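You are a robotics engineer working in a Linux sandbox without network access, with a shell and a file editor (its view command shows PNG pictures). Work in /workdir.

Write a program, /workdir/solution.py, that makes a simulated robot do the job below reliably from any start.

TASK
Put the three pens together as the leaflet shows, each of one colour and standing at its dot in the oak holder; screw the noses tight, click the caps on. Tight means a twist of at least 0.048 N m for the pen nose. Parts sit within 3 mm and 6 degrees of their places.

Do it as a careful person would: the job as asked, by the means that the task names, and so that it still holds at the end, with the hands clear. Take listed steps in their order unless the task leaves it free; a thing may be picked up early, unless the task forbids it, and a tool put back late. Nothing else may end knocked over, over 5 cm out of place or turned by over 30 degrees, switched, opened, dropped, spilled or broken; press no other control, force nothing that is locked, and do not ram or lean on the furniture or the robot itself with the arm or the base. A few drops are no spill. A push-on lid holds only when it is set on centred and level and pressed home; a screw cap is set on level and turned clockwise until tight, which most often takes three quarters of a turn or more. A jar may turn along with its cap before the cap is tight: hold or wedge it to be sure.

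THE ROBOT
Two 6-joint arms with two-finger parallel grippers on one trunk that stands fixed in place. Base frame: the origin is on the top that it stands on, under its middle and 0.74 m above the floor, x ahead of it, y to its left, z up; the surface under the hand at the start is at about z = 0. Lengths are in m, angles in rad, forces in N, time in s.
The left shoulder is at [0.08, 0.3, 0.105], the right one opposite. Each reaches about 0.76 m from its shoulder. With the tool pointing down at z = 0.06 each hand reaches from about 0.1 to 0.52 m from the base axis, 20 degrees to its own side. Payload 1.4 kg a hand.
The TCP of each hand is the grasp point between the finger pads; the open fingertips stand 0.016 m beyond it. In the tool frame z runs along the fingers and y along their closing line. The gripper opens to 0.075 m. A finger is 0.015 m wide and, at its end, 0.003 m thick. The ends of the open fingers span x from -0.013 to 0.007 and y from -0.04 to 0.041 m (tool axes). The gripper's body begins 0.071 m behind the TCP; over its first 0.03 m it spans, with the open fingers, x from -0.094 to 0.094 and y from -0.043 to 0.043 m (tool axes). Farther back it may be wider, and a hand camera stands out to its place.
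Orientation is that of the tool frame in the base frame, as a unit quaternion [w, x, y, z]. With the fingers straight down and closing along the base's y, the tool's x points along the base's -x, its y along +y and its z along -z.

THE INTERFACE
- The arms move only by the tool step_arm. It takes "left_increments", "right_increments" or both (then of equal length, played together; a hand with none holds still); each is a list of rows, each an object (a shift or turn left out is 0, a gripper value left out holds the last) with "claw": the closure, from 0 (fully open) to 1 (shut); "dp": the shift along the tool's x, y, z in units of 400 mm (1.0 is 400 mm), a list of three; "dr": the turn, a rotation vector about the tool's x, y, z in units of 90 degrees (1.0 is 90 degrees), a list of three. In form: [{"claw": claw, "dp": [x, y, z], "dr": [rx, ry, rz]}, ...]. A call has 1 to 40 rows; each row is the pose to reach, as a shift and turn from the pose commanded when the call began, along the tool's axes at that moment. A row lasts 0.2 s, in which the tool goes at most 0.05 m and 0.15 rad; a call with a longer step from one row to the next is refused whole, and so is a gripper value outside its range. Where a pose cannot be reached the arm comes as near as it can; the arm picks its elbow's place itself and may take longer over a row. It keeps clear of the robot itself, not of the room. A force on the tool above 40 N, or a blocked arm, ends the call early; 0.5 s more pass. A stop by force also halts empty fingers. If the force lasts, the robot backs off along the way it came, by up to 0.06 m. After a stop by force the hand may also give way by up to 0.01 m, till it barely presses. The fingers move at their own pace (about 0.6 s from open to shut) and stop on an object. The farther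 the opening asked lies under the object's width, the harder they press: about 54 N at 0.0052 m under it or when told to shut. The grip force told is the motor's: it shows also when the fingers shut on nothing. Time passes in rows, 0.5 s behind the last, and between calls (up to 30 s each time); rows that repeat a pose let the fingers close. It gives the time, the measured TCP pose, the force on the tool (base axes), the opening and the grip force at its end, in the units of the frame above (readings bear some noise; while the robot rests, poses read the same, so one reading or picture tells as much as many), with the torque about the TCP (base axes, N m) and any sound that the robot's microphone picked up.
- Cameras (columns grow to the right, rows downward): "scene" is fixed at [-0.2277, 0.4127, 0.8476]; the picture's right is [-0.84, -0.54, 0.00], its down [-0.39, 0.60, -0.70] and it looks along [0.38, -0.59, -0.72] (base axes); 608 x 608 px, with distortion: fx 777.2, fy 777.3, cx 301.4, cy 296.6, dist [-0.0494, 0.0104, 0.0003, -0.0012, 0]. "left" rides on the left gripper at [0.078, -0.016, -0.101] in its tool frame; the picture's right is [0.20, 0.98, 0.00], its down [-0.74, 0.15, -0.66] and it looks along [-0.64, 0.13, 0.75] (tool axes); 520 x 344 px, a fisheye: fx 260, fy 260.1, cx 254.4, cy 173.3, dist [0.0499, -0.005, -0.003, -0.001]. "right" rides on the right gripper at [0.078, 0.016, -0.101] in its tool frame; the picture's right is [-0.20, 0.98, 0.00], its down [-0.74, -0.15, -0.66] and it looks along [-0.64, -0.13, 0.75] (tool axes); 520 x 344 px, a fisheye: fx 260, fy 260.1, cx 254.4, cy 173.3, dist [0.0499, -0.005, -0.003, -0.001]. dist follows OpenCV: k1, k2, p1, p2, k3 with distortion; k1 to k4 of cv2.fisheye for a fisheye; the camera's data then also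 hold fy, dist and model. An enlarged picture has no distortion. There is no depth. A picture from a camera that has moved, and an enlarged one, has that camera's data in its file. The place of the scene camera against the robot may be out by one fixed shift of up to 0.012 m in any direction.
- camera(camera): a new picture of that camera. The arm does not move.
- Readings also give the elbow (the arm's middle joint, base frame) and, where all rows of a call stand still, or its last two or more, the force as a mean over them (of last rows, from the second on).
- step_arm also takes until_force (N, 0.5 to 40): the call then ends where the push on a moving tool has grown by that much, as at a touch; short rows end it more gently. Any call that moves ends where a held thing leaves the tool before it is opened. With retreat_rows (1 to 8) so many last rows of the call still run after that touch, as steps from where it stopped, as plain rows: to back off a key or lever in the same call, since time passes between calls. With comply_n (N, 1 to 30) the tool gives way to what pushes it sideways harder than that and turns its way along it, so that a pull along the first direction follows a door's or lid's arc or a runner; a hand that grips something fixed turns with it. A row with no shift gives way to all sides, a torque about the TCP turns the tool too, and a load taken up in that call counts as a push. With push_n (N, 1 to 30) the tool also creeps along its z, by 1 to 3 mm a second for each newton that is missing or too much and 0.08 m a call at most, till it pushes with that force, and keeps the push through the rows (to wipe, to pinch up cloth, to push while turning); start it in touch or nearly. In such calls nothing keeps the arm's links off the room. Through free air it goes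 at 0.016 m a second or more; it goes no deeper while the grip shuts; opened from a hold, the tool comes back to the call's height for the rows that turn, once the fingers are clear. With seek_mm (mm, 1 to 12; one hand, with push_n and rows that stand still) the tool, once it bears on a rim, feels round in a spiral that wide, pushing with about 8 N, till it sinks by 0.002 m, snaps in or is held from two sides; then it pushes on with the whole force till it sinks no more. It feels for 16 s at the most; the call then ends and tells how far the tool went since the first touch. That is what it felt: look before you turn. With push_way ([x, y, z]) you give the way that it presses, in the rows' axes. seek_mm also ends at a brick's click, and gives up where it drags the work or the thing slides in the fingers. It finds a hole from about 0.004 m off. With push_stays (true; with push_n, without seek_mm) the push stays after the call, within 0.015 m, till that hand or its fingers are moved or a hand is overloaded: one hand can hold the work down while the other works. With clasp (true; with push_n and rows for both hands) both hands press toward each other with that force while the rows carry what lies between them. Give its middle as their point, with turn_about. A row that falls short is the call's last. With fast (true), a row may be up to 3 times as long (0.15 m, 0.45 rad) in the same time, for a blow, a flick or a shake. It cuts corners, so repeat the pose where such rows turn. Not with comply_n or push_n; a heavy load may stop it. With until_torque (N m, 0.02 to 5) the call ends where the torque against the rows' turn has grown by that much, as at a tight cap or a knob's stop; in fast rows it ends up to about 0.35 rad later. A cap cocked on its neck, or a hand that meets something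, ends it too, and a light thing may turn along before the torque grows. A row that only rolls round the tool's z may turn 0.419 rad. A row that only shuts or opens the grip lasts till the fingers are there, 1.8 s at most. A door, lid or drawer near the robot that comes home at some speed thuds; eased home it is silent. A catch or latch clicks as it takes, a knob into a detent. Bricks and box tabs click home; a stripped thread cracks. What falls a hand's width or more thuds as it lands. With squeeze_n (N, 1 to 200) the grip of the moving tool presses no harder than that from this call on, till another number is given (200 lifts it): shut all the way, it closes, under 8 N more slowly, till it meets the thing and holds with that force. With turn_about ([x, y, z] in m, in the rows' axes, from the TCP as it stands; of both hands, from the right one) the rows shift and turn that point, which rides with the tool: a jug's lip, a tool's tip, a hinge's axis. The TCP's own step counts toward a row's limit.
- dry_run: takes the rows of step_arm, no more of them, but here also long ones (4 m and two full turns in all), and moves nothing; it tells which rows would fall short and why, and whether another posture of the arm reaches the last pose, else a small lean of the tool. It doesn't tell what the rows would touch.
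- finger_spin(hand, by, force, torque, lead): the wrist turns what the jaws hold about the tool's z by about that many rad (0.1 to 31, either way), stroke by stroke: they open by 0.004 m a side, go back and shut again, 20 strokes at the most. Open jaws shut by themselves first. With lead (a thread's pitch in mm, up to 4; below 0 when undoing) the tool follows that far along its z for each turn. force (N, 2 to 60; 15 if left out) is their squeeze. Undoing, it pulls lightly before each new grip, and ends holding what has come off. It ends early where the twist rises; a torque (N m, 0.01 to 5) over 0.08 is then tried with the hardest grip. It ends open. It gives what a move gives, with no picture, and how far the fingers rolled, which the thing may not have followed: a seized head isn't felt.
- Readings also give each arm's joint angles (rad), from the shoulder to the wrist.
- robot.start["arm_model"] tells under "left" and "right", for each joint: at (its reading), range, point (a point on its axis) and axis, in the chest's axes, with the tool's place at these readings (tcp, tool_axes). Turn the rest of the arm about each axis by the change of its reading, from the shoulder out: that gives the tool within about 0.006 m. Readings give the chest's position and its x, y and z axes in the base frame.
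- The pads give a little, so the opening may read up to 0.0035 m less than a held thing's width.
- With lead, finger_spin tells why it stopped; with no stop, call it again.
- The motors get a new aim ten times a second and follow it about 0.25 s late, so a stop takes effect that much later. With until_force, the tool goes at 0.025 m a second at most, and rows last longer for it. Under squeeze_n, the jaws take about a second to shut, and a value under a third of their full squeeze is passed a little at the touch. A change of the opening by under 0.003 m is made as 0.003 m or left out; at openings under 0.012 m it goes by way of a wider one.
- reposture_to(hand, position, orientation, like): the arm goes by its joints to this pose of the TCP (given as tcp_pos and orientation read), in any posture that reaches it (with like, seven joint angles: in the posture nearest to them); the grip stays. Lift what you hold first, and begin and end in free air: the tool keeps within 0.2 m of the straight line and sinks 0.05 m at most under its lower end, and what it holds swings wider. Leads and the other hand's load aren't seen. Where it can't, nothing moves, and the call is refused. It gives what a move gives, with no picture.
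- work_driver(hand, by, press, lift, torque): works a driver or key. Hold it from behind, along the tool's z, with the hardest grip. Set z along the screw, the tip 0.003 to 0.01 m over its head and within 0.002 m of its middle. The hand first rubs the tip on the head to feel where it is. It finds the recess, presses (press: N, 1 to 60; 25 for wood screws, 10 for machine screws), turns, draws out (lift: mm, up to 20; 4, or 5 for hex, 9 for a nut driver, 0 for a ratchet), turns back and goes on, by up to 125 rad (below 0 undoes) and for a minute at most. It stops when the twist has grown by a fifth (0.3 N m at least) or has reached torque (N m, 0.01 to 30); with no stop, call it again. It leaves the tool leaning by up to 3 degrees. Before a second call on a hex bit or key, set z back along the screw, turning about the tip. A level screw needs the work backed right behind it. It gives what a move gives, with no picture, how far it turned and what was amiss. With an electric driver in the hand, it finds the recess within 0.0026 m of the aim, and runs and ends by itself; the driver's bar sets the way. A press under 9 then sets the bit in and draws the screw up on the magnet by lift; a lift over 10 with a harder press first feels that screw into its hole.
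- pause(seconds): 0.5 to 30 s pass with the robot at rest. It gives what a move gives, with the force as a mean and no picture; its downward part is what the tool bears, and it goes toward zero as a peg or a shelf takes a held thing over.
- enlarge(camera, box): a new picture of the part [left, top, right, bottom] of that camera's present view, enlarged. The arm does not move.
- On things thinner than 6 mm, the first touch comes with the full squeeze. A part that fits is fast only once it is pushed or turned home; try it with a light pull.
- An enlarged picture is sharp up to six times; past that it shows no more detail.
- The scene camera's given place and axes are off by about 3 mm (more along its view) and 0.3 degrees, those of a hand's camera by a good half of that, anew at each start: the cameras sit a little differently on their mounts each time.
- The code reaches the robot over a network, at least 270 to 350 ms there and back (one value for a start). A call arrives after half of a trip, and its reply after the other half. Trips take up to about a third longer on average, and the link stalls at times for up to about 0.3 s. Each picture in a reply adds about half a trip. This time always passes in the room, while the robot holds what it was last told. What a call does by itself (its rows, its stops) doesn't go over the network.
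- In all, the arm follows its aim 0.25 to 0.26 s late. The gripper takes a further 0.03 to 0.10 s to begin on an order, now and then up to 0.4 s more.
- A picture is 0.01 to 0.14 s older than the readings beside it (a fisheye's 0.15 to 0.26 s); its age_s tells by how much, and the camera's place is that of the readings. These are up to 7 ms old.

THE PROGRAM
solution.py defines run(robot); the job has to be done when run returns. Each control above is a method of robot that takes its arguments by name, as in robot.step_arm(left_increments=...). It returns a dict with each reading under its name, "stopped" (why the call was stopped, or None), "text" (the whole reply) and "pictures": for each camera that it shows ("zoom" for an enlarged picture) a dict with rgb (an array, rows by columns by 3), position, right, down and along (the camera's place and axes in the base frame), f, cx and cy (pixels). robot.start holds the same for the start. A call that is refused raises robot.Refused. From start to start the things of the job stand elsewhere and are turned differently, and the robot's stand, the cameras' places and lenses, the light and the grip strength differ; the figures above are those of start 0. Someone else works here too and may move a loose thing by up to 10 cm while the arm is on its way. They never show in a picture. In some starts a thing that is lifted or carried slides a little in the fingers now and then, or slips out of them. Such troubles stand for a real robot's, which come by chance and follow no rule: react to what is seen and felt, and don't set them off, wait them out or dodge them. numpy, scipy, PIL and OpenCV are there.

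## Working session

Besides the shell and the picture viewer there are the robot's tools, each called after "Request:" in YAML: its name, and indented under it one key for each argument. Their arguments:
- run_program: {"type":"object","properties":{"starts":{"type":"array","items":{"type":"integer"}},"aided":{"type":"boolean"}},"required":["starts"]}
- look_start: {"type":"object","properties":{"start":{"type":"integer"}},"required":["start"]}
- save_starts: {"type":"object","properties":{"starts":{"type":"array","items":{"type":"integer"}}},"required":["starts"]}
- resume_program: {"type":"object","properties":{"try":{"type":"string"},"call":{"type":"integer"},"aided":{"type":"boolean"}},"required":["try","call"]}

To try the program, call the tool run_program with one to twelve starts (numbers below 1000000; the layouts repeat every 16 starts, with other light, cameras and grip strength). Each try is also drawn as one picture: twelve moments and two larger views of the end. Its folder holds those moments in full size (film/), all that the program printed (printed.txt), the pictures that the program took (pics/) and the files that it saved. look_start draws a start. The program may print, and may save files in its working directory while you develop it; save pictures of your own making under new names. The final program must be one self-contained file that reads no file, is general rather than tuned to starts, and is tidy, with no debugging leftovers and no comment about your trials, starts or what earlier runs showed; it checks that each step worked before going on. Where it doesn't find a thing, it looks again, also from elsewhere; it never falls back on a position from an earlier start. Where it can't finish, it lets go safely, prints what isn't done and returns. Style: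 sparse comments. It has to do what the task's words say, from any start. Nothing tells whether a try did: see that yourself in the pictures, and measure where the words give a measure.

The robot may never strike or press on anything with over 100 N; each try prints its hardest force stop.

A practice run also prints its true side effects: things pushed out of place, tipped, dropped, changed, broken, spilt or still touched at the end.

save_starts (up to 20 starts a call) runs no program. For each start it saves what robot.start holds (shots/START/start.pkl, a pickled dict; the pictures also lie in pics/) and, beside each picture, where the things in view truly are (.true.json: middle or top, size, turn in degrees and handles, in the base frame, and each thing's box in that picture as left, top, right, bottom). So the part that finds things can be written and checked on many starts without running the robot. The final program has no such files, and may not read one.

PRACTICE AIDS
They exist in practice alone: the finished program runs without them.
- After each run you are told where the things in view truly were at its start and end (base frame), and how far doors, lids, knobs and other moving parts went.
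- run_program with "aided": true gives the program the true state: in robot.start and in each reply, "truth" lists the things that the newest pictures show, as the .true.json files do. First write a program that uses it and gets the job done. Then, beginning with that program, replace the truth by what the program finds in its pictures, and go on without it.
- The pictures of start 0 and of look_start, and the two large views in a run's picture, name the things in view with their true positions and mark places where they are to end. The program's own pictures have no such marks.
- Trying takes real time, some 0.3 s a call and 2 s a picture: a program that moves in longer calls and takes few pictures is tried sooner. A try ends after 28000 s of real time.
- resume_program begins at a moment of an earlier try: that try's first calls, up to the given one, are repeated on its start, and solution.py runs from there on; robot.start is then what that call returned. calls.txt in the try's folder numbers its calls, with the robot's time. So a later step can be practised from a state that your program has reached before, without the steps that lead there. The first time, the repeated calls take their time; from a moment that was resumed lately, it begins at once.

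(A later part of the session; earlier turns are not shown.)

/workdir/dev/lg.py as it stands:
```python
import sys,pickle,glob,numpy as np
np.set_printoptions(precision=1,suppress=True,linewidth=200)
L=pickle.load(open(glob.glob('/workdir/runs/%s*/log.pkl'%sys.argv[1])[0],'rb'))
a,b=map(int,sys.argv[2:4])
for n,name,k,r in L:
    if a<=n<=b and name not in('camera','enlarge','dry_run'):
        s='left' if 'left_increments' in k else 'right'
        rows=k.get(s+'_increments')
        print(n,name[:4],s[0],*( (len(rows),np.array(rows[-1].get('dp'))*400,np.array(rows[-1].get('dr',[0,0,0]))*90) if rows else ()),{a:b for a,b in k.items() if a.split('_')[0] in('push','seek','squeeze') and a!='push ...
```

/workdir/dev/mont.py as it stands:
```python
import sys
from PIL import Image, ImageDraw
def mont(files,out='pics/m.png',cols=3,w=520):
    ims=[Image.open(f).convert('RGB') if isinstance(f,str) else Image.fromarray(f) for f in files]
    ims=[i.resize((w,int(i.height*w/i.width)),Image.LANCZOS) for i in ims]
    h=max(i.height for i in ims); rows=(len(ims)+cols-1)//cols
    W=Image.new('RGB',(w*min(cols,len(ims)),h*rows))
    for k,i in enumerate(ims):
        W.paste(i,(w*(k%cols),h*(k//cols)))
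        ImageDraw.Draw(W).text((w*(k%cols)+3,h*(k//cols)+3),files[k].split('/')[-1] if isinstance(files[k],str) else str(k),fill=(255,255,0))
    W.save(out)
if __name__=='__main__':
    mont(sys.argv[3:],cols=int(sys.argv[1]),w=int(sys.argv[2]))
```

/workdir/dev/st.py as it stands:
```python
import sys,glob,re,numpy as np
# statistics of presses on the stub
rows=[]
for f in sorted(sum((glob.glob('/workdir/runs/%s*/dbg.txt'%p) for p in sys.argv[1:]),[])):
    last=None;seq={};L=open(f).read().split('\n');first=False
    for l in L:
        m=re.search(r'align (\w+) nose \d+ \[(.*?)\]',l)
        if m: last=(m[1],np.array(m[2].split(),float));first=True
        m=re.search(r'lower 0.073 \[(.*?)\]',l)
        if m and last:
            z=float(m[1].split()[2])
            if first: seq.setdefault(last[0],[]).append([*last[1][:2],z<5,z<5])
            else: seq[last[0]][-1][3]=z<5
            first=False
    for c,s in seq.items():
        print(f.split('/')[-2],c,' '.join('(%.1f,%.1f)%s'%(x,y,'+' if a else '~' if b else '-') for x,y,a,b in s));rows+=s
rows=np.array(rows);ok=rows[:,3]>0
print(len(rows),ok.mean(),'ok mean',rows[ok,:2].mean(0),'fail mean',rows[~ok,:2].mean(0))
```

Request:
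run_program:
  starts: [16,17,18,19,20,21,22,23,24,25,26,27]

```text
start 16: the program ran to its end; ended at 1891 s after 1071 calls; force stops 0; side effects: none; picture: runs/048_start16/film.png
truly, at the start (base frame, m): pen barrel middle [0.217, 0.075, 0.043], turned -90.0 degrees; pen refill middle [0.153, 0.025, 0.057], turned -90.0 degrees; pen barrel middle [0.217, 0.025, 0.043], turned -90.0 degrees; pen refill middle [0.153, 0.075, 0.057], turned -90.0 degrees; pen barrel middle [0.217, 0.125, 0.043], turned -90.0 degrees; pen refill middle [0.153, 0.125, 0.057], turned -90.0 degrees; pen nose middle [0.153, -0.445, 0.03], turned -90.0 degrees; pen cap middle [0.218, -0.395, 0.042], turned -90.0 degrees; pen nose middle [0.153, -0.345, 0.03], turned -90.0 degrees; pen cap middle [0.218, -0.345, 0.042], turned -90.0 degrees; pen nose middle [0.153, -0.395, 0.03], turned -90.0 degrees; pen cap middle [0.218, -0.445, 0.042], turned -90.0 degrees; leaflet middle [0.341, -0.048, 0.133], turned -89.0 degrees; magazine file middle [0.475, -0.68, 0.155], turned -92.0 degrees
truly, at the end (base frame, m): pen barrel middle [0.193, -0.095, 0.044], turned 158.0 degrees; pen barrel middle [0.193, -0.16, 0.044], turned 49.0 degrees; pen barrel middle [0.193, -0.225, 0.044], turned -24.0 degrees; pen nose middle [0.193, -0.095, 0.09], turned -95.0 degrees; pen cap middle [0.194, -0.095, 0.105], turned -90.0 degrees; pen nose middle [0.193, -0.16, 0.09], turned 139.0 degrees; pen cap middle [0.194, -0.16, 0.105], turned -90.0 degrees; pen nose middle [0.193, -0.225, 0.09], turned -150.0 degrees; pen cap middle [0.194, -0.225, 0.105], turned -89.0 degrees; leaflet middle [0.341, -0.048, 0.133], turned -89.0 degrees; magazine file middle [0.475, -0.68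, 0.155], turned -92.0 degrees
All three pens are assembled.

start 17: the program ran to its end; ended at 2232 s after 1254 calls; force stops 0; side effects: none; picture: runs/048_start17/film.png
truly, at the start (base frame, m): pen barrel middle [0.217, 0.075, 0.043], turned -90.0 degrees; pen refill middle [0.153, 0.025, 0.057], turned -90.0 degrees; pen barrel middle [0.217, 0.025, 0.043], turned -90.0 degrees; pen refill middle [0.153, 0.075, 0.057], turned -90.0 degrees; pen barrel middle [0.217, 0.125, 0.043], turned -90.0 degrees; pen refill middle [0.153, 0.125, 0.057], turned -90.0 degrees; pen nose middle [0.153, -0.445, 0.03], turned -90.0 degrees; pen cap middle [0.218, -0.395, 0.042], turned -90.0 degrees; pen nose middle [0.153, -0.345, 0.03], turned -90.0 degrees; pen cap middle [0.218, -0.345, 0.042], turned -90.0 degrees; pen nose middle [0.153, -0.395, 0.03], turned -90.0 degrees; pen cap middle [0.218, -0.445, 0.042], turned -90.0 degrees; magazine file middle [0.475, -0.68, 0.155], turned -92.0 degrees; leaflet middle [0.419, -0.21, 0.133], turned -88.0 degrees
truly, at the end (base frame, m): pen barrel middle [0.193, -0.095, 0.044], turned 68.0 degrees; pen barrel middle [0.193, -0.16, 0.044], turned 38.0 degrees; pen barrel middle [0.193, -0.225, 0.044], turned -23.0 degrees; pen nose middle [0.193, -0.095, 0.09], turned -177.0 degrees; pen cap middle [0.194, -0.095, 0.105], turned -90.0 degrees; pen nose middle [0.193, -0.16, 0.09], turned 136.0 degrees; pen cap middle [0.194, -0.16, 0.105], turned -87.0 degrees; pen nose middle [0.193, -0.225, 0.09], turned -146.0 degrees; pen cap middle [0.194, -0.225, 0.105], turned -89.0 degrees; leaflet middle [0.419, -0.21, 0.133], turned -88.0 degrees; magazine file middle [0.475, -0.68, 0.155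], turned -92.0 degrees
All three pens are assembled.

start 18: the program ran to its end; ended at 1968 s after 1120 calls; force stops 0; side effects: none; picture: runs/048_start18/film.png
truly, at the start (base frame, m): pen barrel middle [0.217, 0.075, 0.043], turned -90.0 degrees; pen refill middle [0.153, 0.025, 0.057], turned -90.0 degrees; pen barrel middle [0.217, 0.025, 0.043], turned -90.0 degrees; pen refill middle [0.153, 0.075, 0.057], turned -90.0 degrees; pen barrel middle [0.217, 0.125, 0.043], turned -90.0 degrees; pen refill middle [0.153, 0.125, 0.057], turned -90.0 degrees; pen nose middle [0.153, -0.445, 0.03], turned -90.0 degrees; pen cap middle [0.218, -0.395, 0.042], turned -90.0 degrees; pen nose middle [0.153, -0.345, 0.03], turned -90.0 degrees; pen cap middle [0.218, -0.345, 0.042], turned -90.0 degrees; pen nose middle [0.153, -0.395, 0.03], turned -90.0 degrees; pen cap middle [0.218, -0.445, 0.042], turned -90.0 degrees; leaflet middle [0.392, -0.194, 0.133], turned -101.0 degrees; magazine file middle [0.475, -0.68, 0.155], turned -92.0 degrees
truly, at the end (base frame, m): pen barrel middle [0.193, -0.095, 0.044], turned 80.0 degrees; pen barrel middle [0.193, -0.16, 0.044], turned -128.0 degrees; pen barrel middle [0.193, -0.225, 0.044], turned -7.0 degrees; pen nose middle [0.193, -0.095, 0.09], turned 180.0 degrees; pen cap middle [0.194, -0.095, 0.105], turned -90.0 degrees; pen nose middle [0.193, -0.16, 0.09], turned -48.0 degrees; pen cap middle [0.194, -0.16, 0.105], turned -90.0 degrees; pen nose middle [0.193, -0.225, 0.09], turned -144.0 degrees; pen cap middle [0.194, -0.225, 0.105], turned -90.0 degrees; leaflet middle [0.392, -0.194, 0.133], turned -101.0 degrees
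All three pens are assembled.

start 19: the program ran to its end; ended at 2000 s after 1122 calls; force stops 0; side effects: none; picture: runs/048_start19/film.png
truly, at the start (base frame, m): pen barrel middle [0.217, 0.075, 0.043], turned -90.0 degrees; pen refill middle [0.153, 0.025, 0.057], turned -90.0 degrees; pen barrel middle [0.217, 0.025, 0.043], turned -90.0 degrees; pen refill middle [0.153, 0.075, 0.057], turned -90.0 degrees; pen barrel middle [0.217, 0.125, 0.043], turned -90.0 degrees; pen refill middle [0.153, 0.125, 0.057], turned -90.0 degrees; pen nose middle [0.153, -0.445, 0.03], turned -90.0 degrees; pen cap middle [0.218, -0.395, 0.042], turned -90.0 degrees; pen nose middle [0.153, -0.345, 0.03], turned -90.0 degrees; pen cap middle [0.218, -0.345, 0.042], turned -90.0 degrees; pen nose middle [0.153, -0.395, 0.03], turned -90.0 degrees; pen cap middle [0.218, -0.445, 0.042], turned -90.0 degrees; magazine file middle [0.475, -0.68, 0.155], turned -92.0 degrees; leaflet middle [0.426, -0.152, 0.133], turned -77.0 degrees
truly, at the end (base frame, m): pen barrel middle [0.193, -0.095, 0.044], turned 0.0 degrees; pen barrel middle [0.193, -0.16, 0.044], turned 100.0 degrees; pen barrel middle [0.193, -0.224, 0.044], turned 15.0 degrees; pen nose middle [0.193, -0.095, 0.09], turned 141.0 degrees; pen cap middle [0.194, -0.095, 0.105], turned -89.0 degrees; pen nose middle [0.193, -0.16, 0.09], turned -147.0 degrees; pen cap middle [0.194, -0.16, 0.105], turned -89.0 degrees; pen nose middle [0.193, -0.224, 0.09], turned -99.0 degrees; pen cap middle [0.194, -0.224, 0.105], turned -89.0 degrees; leaflet middle [0.426, -0.152, 0.133], turned -77.0 degrees
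Trouble with the blue cap: the blue cap does not click
All three pens are assembled.

start 20: the program ran to its end; ended at 1834 s after 1062 calls; force stops 0; side effects: none; picture: runs/048_start20/film.png
truly, at the start (base frame, m): pen barrel middle [0.217, 0.075, 0.043], turned -90.0 degrees; pen refill middle [0.153, 0.025, 0.057], turned -90.0 degrees; pen barrel middle [0.217, 0.025, 0.043], turned -90.0 degrees; pen refill middle [0.153, 0.075, 0.057], turned -90.0 degrees; pen barrel middle [0.217, 0.125, 0.043], turned -90.0 degrees; pen refill middle [0.153, 0.125, 0.057], turned -90.0 degrees; pen nose middle [0.153, -0.445, 0.03], turned -90.0 degrees; pen cap middle [0.218, -0.395, 0.042], turned -90.0 degrees; pen nose middle [0.153, -0.345, 0.03], turned -90.0 degrees; pen cap middle [0.218, -0.345, 0.042], turned -90.0 degrees; pen nose middle [0.153, -0.395, 0.03], turned -90.0 degrees; pen cap middle [0.218, -0.445, 0.042], turned -90.0 degrees; magazine file middle [0.475, -0.68, 0.155], turned -92.0 degrees; leaflet middle [0.428, -0.13, 0.133], turned -107.0 degrees
truly, at the end (base frame, m): pen barrel middle [0.193, -0.095, 0.044], turned 91.0 degrees; pen barrel middle [0.193, -0.16, 0.044], turned -170.0 degrees; pen barrel middle [0.193, -0.225, 0.044], turned -68.0 degrees; pen nose middle [0.193, -0.095, 0.09], turned -180.0 degrees; pen cap middle [0.194, -0.095, 0.105], turned -89.0 degrees; pen nose middle [0.193, -0.16, 0.09], turned -80.0 degrees; pen cap middle [0.194, -0.16, 0.105], turned -89.0 degrees; pen nose middle [0.193, -0.225, 0.09], turned 165.0 degrees; pen cap middle [0.194, -0.225, 0.105], turned -90.0 degrees; leaflet middle [0.428, -0.13, 0.133], turned -107.0 degrees
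All three pens are assembled.

start 21: the program ran to its end; ended at 565 s after 382 calls; force stops 0; side effects: none; picture: runs/048_start21/film.png
truly, at the start (base frame, m): pen barrel middle [0.217, 0.075, 0.043], turned -90.0 degrees; pen refill middle [0.153, 0.025, 0.057], turned -90.0 degrees; pen barrel middle [0.217, 0.025, 0.043], turned -90.0 degrees; pen refill middle [0.153, 0.075, 0.057], turned -90.0 degrees; pen barrel middle [0.217, 0.125, 0.043], turned -90.0 degrees; pen refill middle [0.153, 0.125, 0.057], turned -90.0 degrees; pen nose middle [0.153, -0.445, 0.03], turned -90.0 degrees; pen cap middle [0.218, -0.395, 0.042], turned -90.0 degrees; pen nose middle [0.153, -0.345, 0.03], turned -90.0 degrees; pen cap middle [0.218, -0.345, 0.042], turned -90.0 degrees; pen nose middle [0.153, -0.395, 0.03], turned -90.0 degrees; pen cap middle [0.218, -0.445, 0.042], turned -90.0 degrees; magazine file middle [0.475, -0.68, 0.155], turned -92.0 degrees; leaflet middle [0.427, -0.257, 0.133], turned -97.0 degrees
truly, at the end (base frame, m): pen barrel middle [0.193, -0.095, 0.044], turned -90.0 degrees; pen refill middle [0.153, 0.025, 0.057], turned -90.0 degrees; pen barrel middle [0.193, -0.16, 0.044], turned -112.0 degrees; pen refill middle [0.103, -0.149, 0.019], turned 92.0 degrees; pen barrel middle [0.193, -0.225, 0.044], turned 157.0 degrees; pen refill middle [0.192, -0.225, 0.062], turned -162.0 degrees; pen nose middle [0.153, -0.445, 0.03], turned -90.0 degrees; pen cap middle [0.218, -0.395, 0.042], turned -90.0 degrees; pen nose middle [0.153, -0.345, 0.03], turned -90.0 degrees; pen cap middle [0.218, -0.345, 0.042], turned -90.0 degrees; pen nose middle [0.153, -0.395, 0.03], turned -90.0 degrees;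 pen cap middle [0.218, -0.445, 0.042], turned -90.0 degrees; leaflet middle [0.427, -0.257, 0.133], turned -97.0 degrees
Trouble with the red refill: the red refill does not sit in its place
Trouble with the red refill: the fingers did not close on the red refill
Trouble with the red refill: the fingers did not close on the red refill
Trouble with the red refill: the fingers did not close on the red refill
Not done: red refill, blue refill, green nose, red nose, blue nose, green cap, red cap, blue cap

start 22: the program ran to its end; ended at 1902 s after 1124 calls; force stops 0; side effects: none; picture: runs/048_start22/film.png
truly, at the start (base frame, m): pen barrel middle [0.217, 0.075, 0.043], turned -90.0 degrees; pen refill middle [0.153, 0.025, 0.057], turned -90.0 degrees; pen barrel middle [0.217, 0.025, 0.043], turned -90.0 degrees; pen refill middle [0.153, 0.075, 0.057], turned -90.0 degrees; pen barrel middle [0.217, 0.125, 0.043], turned -90.0 degrees; pen refill middle [0.153, 0.125, 0.057], turned -90.0 degrees; pen nose middle [0.153, -0.445, 0.03], turned -90.0 degrees; pen cap middle [0.218, -0.395, 0.042], turned -90.0 degrees; pen nose middle [0.153, -0.345, 0.03], turned -90.0 degrees; pen cap middle [0.218, -0.345, 0.042], turned -90.0 degrees; pen nose middle [0.153, -0.395, 0.03], turned -90.0 degrees; pen cap middle [0.218, -0.445, 0.042], turned -90.0 degrees; leaflet middle [0.433, -0.062, 0.133], turned -93.0 degrees; magazine file middle [0.475, -0.68, 0.155], turned -92.0 degrees
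truly, at the end (base frame, m): pen barrel middle [0.193, -0.095, 0.044], turned 159.0 degrees; pen barrel middle [0.193, -0.16, 0.044], turned 159.0 degrees; pen barrel middle [0.193, -0.225, 0.044], turned -23.0 degrees; pen nose middle [0.193, -0.095, 0.09], turned -50.0 degrees; pen cap middle [0.194, -0.095, 0.105], turned -90.0 degrees; pen nose middle [0.193, -0.16, 0.09], turned -90.0 degrees; pen cap middle [0.194, -0.16, 0.105], turned -89.0 degrees; pen nose middle [0.193, -0.225, 0.09], turned -149.0 degrees; pen cap middle [0.194, -0.225, 0.105], turned -90.0 degrees; leaflet middle [0.433, -0.062, 0.133], turned -93.0 degrees; magazine file middle [0.475, -0.68, 0.155], turned -92.0 degrees
All three pens are assembled.

start 23: the program ran to its end; ended at 1930 s after 1083 calls; force stops 0; side effects: none; picture: runs/048_start23/film.png
truly, at the start (base frame, m): pen barrel middle [0.217, 0.075, 0.043], turned -90.0 degrees; pen refill middle [0.153, 0.025, 0.057], turned -90.0 degrees; pen barrel middle [0.217, 0.025, 0.043], turned -90.0 degrees; pen refill middle [0.153, 0.075, 0.057], turned -90.0 degrees; pen barrel middle [0.217, 0.125, 0.043], turned -90.0 degrees; pen refill middle [0.153, 0.125, 0.057], turned -90.0 degrees; pen nose middle [0.153, -0.445, 0.03], turned -90.0 degrees; pen cap middle [0.218, -0.395, 0.042], turned -90.0 degrees; pen nose middle [0.153, -0.345, 0.03], turned -90.0 degrees; pen cap middle [0.218, -0.345, 0.042], turned -90.0 degrees; pen nose middle [0.153, -0.395, 0.03], turned -90.0 degrees; pen cap middle [0.218, -0.445, 0.042], turned -90.0 degrees; magazine file middle [0.475, -0.68, 0.155], turned -92.0 degrees; leaflet middle [0.443, -0.219, 0.133], turned -101.0 degrees
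truly, at the end (base frame, m): pen barrel middle [0.193, -0.095, 0.044], turned 68.0 degrees; pen barrel middle [0.193, -0.16, 0.044], turned 128.0 degrees; pen barrel middle [0.193, -0.225, 0.044], turned 34.0 degrees; pen nose middle [0.193, -0.095, 0.09], turned 178.0 degrees; pen cap middle [0.194, -0.095, 0.105], turned -90.0 degrees; pen nose middle [0.193, -0.16, 0.09], turned -140.0 degrees; pen cap middle [0.194, -0.16, 0.105], turned -89.0 degrees; pen nose middle [0.193, -0.225, 0.09], turned -96.0 degrees; pen cap middle [0.194, -0.225, 0.105], turned -89.0 degrees; leaflet middle [0.443, -0.219, 0.133], turned -101.0 degrees; magazine file middle [0.475, -0.68, 0.155], turned -92.0 degrees
All three pens are assembled.

start 24: the program ran to its end; ended at 3154 s after 1946 calls; force stops 0; side effects: none; picture: runs/048_start24/film.png
truly, at the start (base frame, m): pen barrel middle [0.217, 0.075, 0.043], turned -90.0 degrees; pen refill middle [0.153, 0.025, 0.057], turned -90.0 degrees; pen barrel middle [0.217, 0.025, 0.043], turned -90.0 degrees; pen refill middle [0.153, 0.075, 0.057], turned -90.0 degrees; pen barrel middle [0.217, 0.125, 0.043], turned -90.0 degrees; pen refill middle [0.153, 0.125, 0.057], turned -90.0 degrees; pen nose middle [0.153, -0.445, 0.03], turned -90.0 degrees; pen cap middle [0.218, -0.395, 0.042], turned -90.0 degrees; pen nose middle [0.153, -0.345, 0.03], turned -90.0 degrees; pen cap middle [0.218, -0.345, 0.042], turned -90.0 degrees; pen nose middle [0.153, -0.395, 0.03], turned -90.0 degrees; pen cap middle [0.218, -0.445, 0.042], turned -90.0 degrees; magazine file middle [0.475, -0.68, 0.155], turned -92.0 degrees; leaflet middle [0.439, -0.223, 0.133], turned -85.0 degrees
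truly, at the end (base frame, m): pen barrel middle [0.193, -0.095, 0.044], turned 67.0 degrees; pen barrel middle [0.193, -0.16, 0.044], turned -40.0 degrees; pen barrel middle [0.194, -0.225, 0.044], turned -72.0 degrees; pen nose middle [0.193, -0.095, 0.09], turned -172.0 degrees; pen cap middle [0.194, -0.095, 0.105], turned -90.0 degrees; pen nose middle [0.193, -0.16, 0.09], turned 137.0 degrees; pen cap middle [0.194, -0.16, 0.105], turned -89.0 degrees; pen nose middle [0.194, -0.225, 0.09], turned -138.0 degrees; pen cap middle [0.194, -0.225, 0.105], turned -90.0 degrees; leaflet middle [0.439, -0.223, 0.133], turned -85.0 degrees; magazine file middle [0.475, -0.68, 0.155], turned -92.0 degrees
All three pens are assembled.

start 25: the program ran to its end; ended at 1916 s after 1108 calls; force stops 0; side effects: none; picture: runs/048_start25/film.png
truly, at the start (base frame, m): pen barrel middle [0.217, 0.075, 0.043], turned -90.0 degrees; pen refill middle [0.153, 0.025, 0.057], turned -90.0 degrees; pen barrel middle [0.217, 0.025, 0.043], turned -90.0 degrees; pen refill middle [0.153, 0.075, 0.057], turned -90.0 degrees; pen barrel middle [0.217, 0.125, 0.043], turned -90.0 degrees; pen refill middle [0.153, 0.125, 0.057], turned -90.0 degrees; pen nose middle [0.153, -0.445, 0.03], turned -90.0 degrees; pen cap middle [0.218, -0.395, 0.042], turned -90.0 degrees; pen nose middle [0.153, -0.345, 0.03], turned -90.0 degrees; pen cap middle [0.218, -0.345, 0.042], turned -90.0 degrees; pen nose middle [0.153, -0.395, 0.03], turned -90.0 degrees; pen cap middle [0.218, -0.445, 0.042], turned -90.0 degrees; leaflet middle [0.475, -0.056, 0.133], turned -97.0 degrees; magazine file middle [0.475, -0.68, 0.155], turned -92.0 degrees
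truly, at the end (base frame, m): pen barrel middle [0.193, -0.095, 0.044], turned 157.0 degrees; pen barrel middle [0.193, -0.16, 0.044], turned 155.0 degrees; pen barrel middle [0.193, -0.225, 0.044], turned -62.0 degrees; pen nose middle [0.193, -0.095, 0.09], turned -86.0 degrees; pen cap middle [0.194, -0.095, 0.105], turned -90.0 degrees; pen nose middle [0.193, -0.16, 0.09], turned -124.0 degrees; pen cap middle [0.194, -0.16, 0.105], turned -89.0 degrees; pen nose middle [0.193, -0.225, 0.09], turned 162.0 degrees; pen cap middle [0.194, -0.225, 0.105], turned -90.0 degrees; leaflet middle [0.475, -0.056, 0.133], turned -97.0 degrees
All three pens are assembled.

start 26: the program ran to its end; ended at 2023 s after 1150 calls; force stops 0; side effects: none; picture: runs/048_start26/film.png
truly, at the start (base frame, m): pen barrel middle [0.217, 0.075, 0.043], turned -90.0 degrees; pen refill middle [0.153, 0.025, 0.057], turned -90.0 degrees; pen barrel middle [0.217, 0.025, 0.043], turned -90.0 degrees; pen refill middle [0.153, 0.075, 0.057], turned -90.0 degrees; pen barrel middle [0.217, 0.125, 0.043], turned -90.0 degrees; pen refill middle [0.153, 0.125, 0.057], turned -90.0 degrees; pen nose middle [0.153, -0.445, 0.03], turned -90.0 degrees; pen cap middle [0.218, -0.395, 0.042], turned -90.0 degrees; pen nose middle [0.153, -0.345, 0.03], turned -90.0 degrees; pen cap middle [0.218, -0.345, 0.042], turned -90.0 degrees; pen nose middle [0.153, -0.395, 0.03], turned -90.0 degrees; pen cap middle [0.218, -0.445, 0.042], turned -90.0 degrees; magazine file middle [0.475, -0.68, 0.155], turned -92.0 degrees; leaflet middle [0.351, -0.049, 0.133], turned -86.0 degrees
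truly, at the end (base frame, m): pen barrel middle [0.193, -0.095, 0.044], turned -8.0 degrees; pen barrel middle [0.193, -0.16, 0.044], turned 17.0 degrees; pen barrel middle [0.193, -0.225, 0.044], turned 62.0 degrees; pen nose middle [0.193, -0.095, 0.09], turned 92.0 degrees; pen cap middle [0.194, -0.095, 0.105], turned -90.0 degrees; pen nose middle [0.193, -0.16, 0.09], turned 105.0 degrees; pen cap middle [0.194, -0.16, 0.105], turned -89.0 degrees; pen nose middle [0.193, -0.225, 0.09], turned -145.0 degrees; pen cap middle [0.194, -0.225, 0.105], turned -89.0 degrees; leaflet middle [0.351, -0.049, 0.133], turned -86.0 degrees; magazine file middle [0.475, -0.68, 0.155], turned -92.0 degrees
All three pens are assembled.

start 27: the program ran to its end; ended at 2436 s after 1378 calls; force stops 0; side effects: none; picture: runs/048_start27/film.png
truly, at the start (base frame, m): pen barrel middle [0.217, 0.075, 0.043], turned -90.0 degrees; pen refill middle [0.153, 0.025, 0.057], turned -90.0 degrees; pen barrel middle [0.217, 0.025, 0.043], turned -90.0 degrees; pen refill middle [0.153, 0.075, 0.057], turned -90.0 degrees; pen barrel middle [0.217, 0.125, 0.043], turned -90.0 degrees; pen refill middle [0.153, 0.125, 0.057], turned -90.0 degrees; pen nose middle [0.153, -0.445, 0.03], turned -90.0 degrees; pen cap middle [0.218, -0.395, 0.042], turned -90.0 degrees; pen nose middle [0.153, -0.345, 0.03], turned -90.0 degrees; pen cap middle [0.218, -0.345, 0.042], turned -90.0 degrees; pen nose middle [0.153, -0.395, 0.03], turned -90.0 degrees; pen cap middle [0.218, -0.445, 0.042], turned -90.0 degrees; magazine file middle [0.475, -0.68, 0.155], turned -92.0 degrees; leaflet middle [0.441, -0.272, 0.133], turned -94.0 degrees
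truly, at the end (base frame, m): pen barrel middle [0.193, -0.095, 0.044], turned -66.0 degrees; pen barrel middle [0.193, -0.16, 0.044], turned -15.0 degrees; pen barrel middle [0.193, -0.225, 0.044], turned -112.0 degrees; pen nose middle [0.193, -0.095, 0.09], turned 100.0 degrees; pen cap middle [0.194, -0.095, 0.105], turned -90.0 degrees; pen nose middle [0.193, -0.16, 0.09], turned 89.0 degrees; pen cap middle [0.194, -0.16, 0.105], turned -89.0 degrees; pen nose middle [0.193, -0.225, 0.09], turned 126.0 degrees; pen cap middle [0.194, -0.225, 0.105], turned -90.0 degrees; leaflet middle [0.441, -0.272, 0.133], turned -94.0 degrees; magazine file middle [0.475, -0.68, 0.155], turned -92.0 degrees
All three pens are assembled.
```

```bash
cd /workdir; awk '/shut red refill/{p=1} p' runs/048_start21/dbg.txt | grep -v "look \|choice" | cut -c1-170 | head -48; echo; awk '/shut blue cap/{p=1} p' runs/048_start19/dbg.txt | grep -v "look \|choice\|settled" | cut -c1-170 | head -60;  python3 dev/st.py 048 | cut -c1-330 | awk 'NF>4'
```

```text
257|387| shut red refill 4.4 [-0.36  0.24  0.22]
261|390| travel right [ 0.2  -0.16  0.17] cost 0.023 23 top 0.193
265|397| travel left [0.2  0.04 0.14] cost 0.021 21 top 0.171
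268|406|     settled 1 [ 0.22  0.42 -0.89]
272|406|     sight right red barrel 0.893 75 [-0.41 -0.09] lean -0.08
272|406|     sight left red barrel 1.0 64 [0.42 0.63] lean -0.181
272|406|     sight right red refill 0.958 46 [ 0.31 -0.43] lean 0.051
272|406|     sight left red refill 0.88 44 [ 1.21 -1.1 ] lean -0.371
272|406|   hold [ 0.33 -0.06  1.93] [-19.43   0.08 -53.9 ] rise 0.503
272|406| align red refill 0 [ 0.8   1.29 -2.96] tilt [-0.13 -0.01]
272|406|     settled 0 [ 0.8   1.29 -2.96]
276|406|     sight right red barrel 0.964 81 [ 0.01 -0.48] lean -0.139
276|406|     sight left red barrel 1.0 46 [-0.08  0.42] lean -0.05
276|406|     sight right red refill 0.979 46 [ 0.02 -0.42] lean 0.073
276|406|     sight left red refill 0.9 45 [-0.05  0.54] lean -0.134
276|406|   hold [ 0.51 -0.03  1.74] [-19.31   0.07 -53.95] rise 0.452
276|406| align red refill 1 [ 0.8   1.03 -3.  ] tilt [-0.25  0.01]
276|406|     settled 0 [ 0.8   1.03 -3.  ]
280|406|     sight right red barrel 0.94 79 [ 0.01 -0.38] lean -0.142
280|406|     sight left red barrel 1.0 64 [0.09 0.47] lean -0.197
280|406|     sight right red refill 0.957 45 [-0.01 -0.46] lean 0.109
280|406|     sight left red refill 0.824 42 [0.07 0.44] lean -0.229
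280|406|   hold [ 0.75 -0.07  1.7 ] [-19.09   0.06 -54.03] rise 0.484
280|406| align red refill 2 [ 0.77  0.79 -3.13] tilt [-0.47  0.02]
280|406|     settled 0 [ 0.77  0.79 -3.13]
284|406|     sight right red barrel 0.929 78 [-0.09 -0.43] lean -0.112
284|406|     sight left red barrel 1.0 46 [-0.02  0.46] lean -0.033
284|406|     sight right red refill 1.0 48 [-0.02 -0.52] lean 0.111
284|406|     sight left red refill 0.76 38 [0.2  0.54] lean -1.433
284|406|   hold [ 2.33 -0.2   1.07] [-17.74  -0.01 -54.49] rise 0.453
284|406| align red refill 3 [ 1.01  0.54 -3.17] tilt [-1.9  -0.02]
285|419|     settled 1 [ 1.11 -0.22 -0.25]
289|419|     sight right red barrel 0.976 82 [-0.07 -0.56] lean -0.136
289|419|     sight left red barrel 1.0 64 [0.   0.42] lean -0.175
289|419|     sight right red refill 0.844 38 [ 0.11 -0.09] lean 0.15
289|419|     sight left red refill 0.894 42 [-1.   -0.53] lean 1.304
289|419|   hold [1.93 0.15 2.15] [-18.97   0.06 -54.07] rise 0.42
289|419| align red refill 4 [ 1.14 -0.29 -1.46] tilt [1.09 0.2 ]
292|427|     settled 3 [-0.2   0.19  0.2 ]
296|427|     sight right red barrel 0.929 78 [ 0.15 -0.34] lean -0.14
296|427|     sight left red barrel 0.984 63 [-0.01  0.44] lean -0.206
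296|427|     sight right red refill 0.945 52 [-0.07  0.61] lean 0.145
296|427|     sight left red refill 0.745 41 [ 0.71 -0.72] lean -0.806
296|427|   hold [ 2.7  -0.08  3.28] [-18.21   0.02 -54.33] rise 0.506
296|427| align red refill 0 [ 0.76 -0.18 -1.34] tilt [-0.78 -0.09]
297|432|     settled 1 [ 0.43 -0.32  0.16]
301|432|     sight right red barrel 0.952 80 [ 0.01 -0.29] lean -0.222
301|432|     sight left red barrel 1.0 64 [-0.08  0.48] lean -0.212

1070|1909| shut blue cap 14.3 [-0.05  0.16 -0.68]
1074|1912| travel left [0.19 0.1  0.14] cost 0.008 8 top 0.148
1078|1916| travel right [ 0.19 -0.1   0.17] cost 0.037 37 top 0.19
1085|1928|     sight right blue nose 0.9 72 [-0.11  0.95] lean 0.058
1085|1928|     sight left blue nose 0.805 66 [1.32 0.29] lean 0.138
1085|1928|     sight right blue cap 0.784 40 [-0.41  0.73] lean 0.125
1085|1928|     sight left blue cap 0.754 46 [-0.19  0.94] lean -0.005
1085|1928|   hold [ 0.1   0.68 -1.13] [ -9.95  -0.07 -56.43] rise 0.187
1085|1928| align blue cap 0 [-0.33 -0.12  0.49] tilt [-0.21  0.12]
1086|1934| lower 0.1 [-0.36 -0.21  0.31] F [2.1 4.4 2.7]
1087|1938| lower 0.076 [-0.58  0.13  5.4 ] F [1.2 2.7 8.2]
1091|1948| TROUBLE the blue cap does not click
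1095|1952| travel right [ 0.19 -0.1   0.16] cost 0.009 9 top 0.191
1102|1959|     sight right blue nose 0.914 53 [ 0.51 -0.36] lean 0.05
1102|1959|     sight left blue nose 0.817 58 [-0.08  0.21] lean 0.103
1102|1959|     sight right blue cap 0.98 49 [-0.3   0.43] lean 0.042
1102|1959|     sight left blue cap 0.852 52 [-0.67  1.86] lean 1.515
1102|1959|   hold [-0.55  0.55 -2.52] [-11.44   0.02 -56.15] rise 0.363
1102|1959| align blue cap 0 [-1.89  0.79  0.37] tilt [ 1.67 -0.01]
1108|1966|     sight right blue nose 0.915 54 [ 0.02 -0.23] lean 0.021
1108|1966|     sight left blue nose 0.812 69 [0.16 0.34] lean 0.12
1108|1966|     sight right blue cap 0.812 39 [ 0.06 -0.09] lean 0.061
1108|1966|     sight left blue cap 0.741 43 [0.25 0.28] lean -0.456
1108|1966|   hold [-0.47  0.55 -2.47] [-10.99  -0.01 -56.24] rise 0.348
1108|1966| align blue cap 1 [ 0.23  0.14 -0.1 ] tilt [-0.55  0.08]
1109|1972| lower 0.1 [0.28 0.03 0.44] F [0.5 3.  2.4]
1110|1975| lower 0.076 [-0.01  0.24 -0.36] F [-0.1  3.1  3.1]
1111|1978|   <step_arm> ['heard: snap']
1116|1984|     sight left blue cap 0.742 89 [1.68 0.43] lean 0.343
1116|1984| CHECK blue cap [1.68 0.43] 0.343 0.742
1119|1988| travel left [0.22 0.34 0.17] cost 0.016 16 top 0.171
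1121|1993| travel right [ 0.22 -0.34  0.17] cost 0.023 23 top 0.189
1122|2000| real time 1108.018 cpu 70.913
048_start24 green (-0.2,-0.2)- (0.1,-0.1)- (-0.6,-0.0)- (-0.2,-0.3)- (-0.4,-0.2)- (0.0,-0.5)- (-0.2,-0.4)- (-0.2,-0.4)- (0.0,-0.2)- (0.0,-0.3)- (-0.2,-0.5)- (-0.1,-0.5)- (-0.3,-0.3)- (-0.2,-0.4)~
048_start24 red (-0.1,-0.5)- (-0.4,-0.1)- (-0.4,0.1)- (0.1,-0.3)- (-0.5,-0.3)- (-0.2,-0.3)- (-0.3,-0.4)- (-0.2,-0.5)- (-0.2,0.1)- (-0.2,0.0)- (-0.4,-0.2)- (-0.4,-0.2)- (-0.3,-0.3)- (-0.2,-0.3)- (-0.1,-0.4)+
048_start24 blue (-0.5,0.0)- (-0.2,-0.1)- (0.3,-0.3)+
048_start25 blue (0.2,0.3)- (-0.5,0.1)- (0.3,0.1)- (0.4,0.1)- (-0.0,0.0)- (0.4,-0.1)~
048_start27 red (-0.2,-0.3)- (0.1,0.2)- (-0.5,-0.3)- (-0.1,-0.0)+
048_start27 blue (-0.5,-0.2)- (-0.4,-0.1)- (-0.5,-0.2)- (0.1,-0.4)- (-0.5,0.1)- (-0.4,-0.2)- (-0.4,-0.4)- (-0.1,-0.0)~
82 0.4024390243902439 ok mean [-0.01272727 -0.06272727] fail mean [-0.20979592 -0.18734694]
```

```bash
cd /workdir; awk '/shut red refill/{p=1} p' runs/048_start21/dbg.txt | grep -v "look \|choice" | cut -c1-190 | sed -n 49,90p; ls runs/048_start21 | grep "ov_03[0-4]"; python3 dev/lg.py 048_start19 1085 1094
```

```text
301|432|     sight right red refill 0.957 44 [0.03 0.85] lean 0.1
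301|432|     sight left red refill 0.725 37 [ 0.01 -1.45] lean -0.091
301|432|   hold [ 3.44 -0.05  5.14] [-18.12   0.02 -54.36] rise 0.515
301|432| align red refill 1 [ 0.55 -0.43 -2.04] tilt [-0.24 -0.1 ]
302|436|     settled 1 [-0.54  0.32 -0.03]
306|436|     sight right red barrel 0.94 79 [ 0.08 -0.18] lean -0.15
306|436|     sight left red barrel 0.984 63 [0.02 0.48] lean -0.203
306|436|     sight right red refill 0.957 44 [0.04 1.96] lean 0.026
306|436|     sight left red refill 0.755 40 [ 0.98 -1.06] lean -2.044
306|436|   hold [ 5.62 -0.29  6.22] [-16.18  -0.07 -54.97] rise 0.529
306|436| align red refill 2 [ 0.79 -0.19 -2.04] tilt [-2.03 -0.21]
307|441|     settled 1 [-0.5   0.03 -0.86]
311|441|     sight right red barrel 0.952 80 [-0.07 -0.25] lean -0.145
311|441|     sight left red barrel 1.0 64 [-0.01  0.51] lean -0.225
311|441|     sight right red refill 0.885 46 [ 0.07 -0.73] lean 0.242
311|441|     sight left red refill 0.868 46 [ 1.12 -0.62] lean -1.506
311|441|   hold [ 6.8  -0.49  7.14] [-14.73  -0.13 -55.38] rise 0.509
311|441| align red refill 3 [ 0.79  0.01 -2.09] tilt [-1.51  0.17]
312|445|     settled 1 [ 0.28 -0.17 -0.08]
316|445|     sight right red barrel 0.94 79 [ 0.04 -0.25] lean -0.159
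316|445|     sight left red barrel 0.984 63 [-0.06  0.49] lean -0.23
316|445|     sight right red refill 0.98 48 [-0.04  1.79] lean 0.252
316|445|     sight left red refill 0.885 46 [ 0.56 -1.09] lean -1.505
316|445|   hold [ 8.62 -0.71  8.44] [-13.27  -0.2  -55.74] rise 0.526
316|445| align red refill 4 [ 0.74 -0.24 -2.09] tilt [-1.42 -0.14]
317|450|     settled 1 [-0.19  0.41 -0.62]
321|450|     sight right red barrel 0.929 78 [ 0.13 -0.38] lean -0.105
321|450|     sight left red barrel 0.984 63 [-0.22  0.55] lean -0.269
321|450|     sight right red refill 0.87 47 [ 0.1  -0.04] lean 0.217
321|450|     sight left red refill 0.865 45 [ 0.26 -0.3 ] lean -0.822
321|450|   hold [ 9.65 -0.69  9.16] [-12.47  -0.23 -55.93] rise 0.63
321|450| align red refill 5 [ 0.51  0.6  -1.84] tilt [-0.9  -0.02]
322|454| lower 0.076 [-0.12  0.43 -0.6 ] F [-0.6  1.3  2.5]
323|460| lower 0.028 [42.9   7.33 26.69] F [ 3.  -1.3 18.4]
327|471|     settled 3 [ 0.01 -0.18 -0.73]
331|471|     sight right red barrel 0.768 63 [0.78 0.48] lean -0.082
331|471|     sight left red barrel 0.984 63 [0.75 0.43] lean -0.309
331|471|     sight right red refill 0.362 29 [-0.58  0.44] lean -0.041
331|471|     sight left red refill 0.75 30 [ 0.63 -0.32] lean -1.782
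331|471|   hold [11.57 -1.51  9.97] [-10.73  -0.31 -56.29] rise 0.64
331|471| align red refill 0 [ 0.18 -1.78 -1.84] tilt [-1.69 -0.04]
333|477|     settled 2 [ 0.6  -0.11  0.11]
ov_0301_lbarrel.jpg
ov_0301_lrefill.jpg
ov_0301_rbarrel.jpg
ov_0301_rrefill.jpg
ov_0306_lbarrel.jpg
ov_0306_lrefill.jpg
ov_0306_rbarrel.jpg
ov_0306_rrefill.jpg
ov_0311_lbarrel.jpg
ov_0311_lrefill.jpg
ov_0311_rbarrel.jpg
ov_0311_rrefill.jpg
ov_0316_lbarrel.jpg
ov_0316_lrefill.jpg
ov_0316_rbarrel.jpg
ov_0316_rrefill.jpg
ov_0321_lbarrel.jpg
ov_0321_lrefill.jpg
ov_0321_rbarrel.jpg
ov_0321_rrefill.jpg
ov_0331_lbarrel.jpg
ov_0331_lrefill.jpg
ov_0331_rbarrel.jpg
ov_0331_rrefill.jpg
ov_0337_lbarrel.jpg
ov_0337_lrefill.jpg
ov_0337_rbarrel.jpg
ov_0337_rrefill.jpg
ov_0344_lrefill.jpg
1086 step r 13 [ 0.4 -3.1 20.4] [-0.1  0.1 -0.7]  p [190.2 -86.1 144.5] q6 1.012 F [2.1, 4.4, 2.7] M [-0.08, 0.0, -0.07] gap 14.3 
1087 step r 15 [ 4.  -1.9 26.9] [ 1.  -0.2 -0.4]  p [190.1 -85.4 125.6] q6 1.011 F [1.2, 2.7, 8.2] M [-0.15, 0.03, -0.06] gap 14.3 
1088 step r 8 [0 0 0] [0 0 0] {'push_n': 18} p [189.6 -85.7 125.2] q6 1.007 F [0.1, -0.2, 20.2] M [-0.35, 0.12, -0.05] gap 14.3 
1089 step r 8 [0 0 0] [0 0 0] {'push_n': 24} p [189.8 -86.3 122. ] q6 0.998 F [-1.6, -3.7, 24.0] M [-0.4, 0.1, -0.06] gap 14.6 
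1090 step r 8 [0 0 0] [0 0 0] {'push_n': 30} p [188.6 -87.  119.7] q6 0.998 F [-1.3, -2.4, 32.1] M [-0.6, 0.19, -0.02] gap 14.6 
1091 step r 8 [0 0 0] [0 0 0] {'push_n': 30} p [188.8 -87.1 119.7] q6 0.997 F [-1.9, -2.5, 32.4] M [-0.52, 0.17, -0.07] gap 14.6 
1092 repo r  p [190.  -86.4 125.4] q6 0.995 F [-0.5, -0.3, 6.8] M [-0.08, 0.0, -0.03] gap 14.6 
1093 step r 12 [-12.7   6.7 -51.9] [-0.6 -0.6 -0.1]  p [189.3 -88.2 170.1] q6 0.991 F [-2.3, -4.1, -4.2] M [0.06, -0.04, 0.04] gap 14.6 
```

```bash
cd /workdir; r=runs/048_start21; python3 dev/mont.py 5 380 $r/ov_0272_lrefill.jpg $r/ov_0296_lrefill.jpg $r/ov_0306_lrefill.jpg $r/ov_0316_lrefill.jpg $r/ov_0321_lrefill.jpg $r/ov_0272_rrefill.jpg $r/ov_0296_rrefill.jpg $r/ov_0306_rrefill.jpg $r/ov_0316_rrefill.jpg $r/ov_0321_rrefill.jpg
```

```text
(no output)
```

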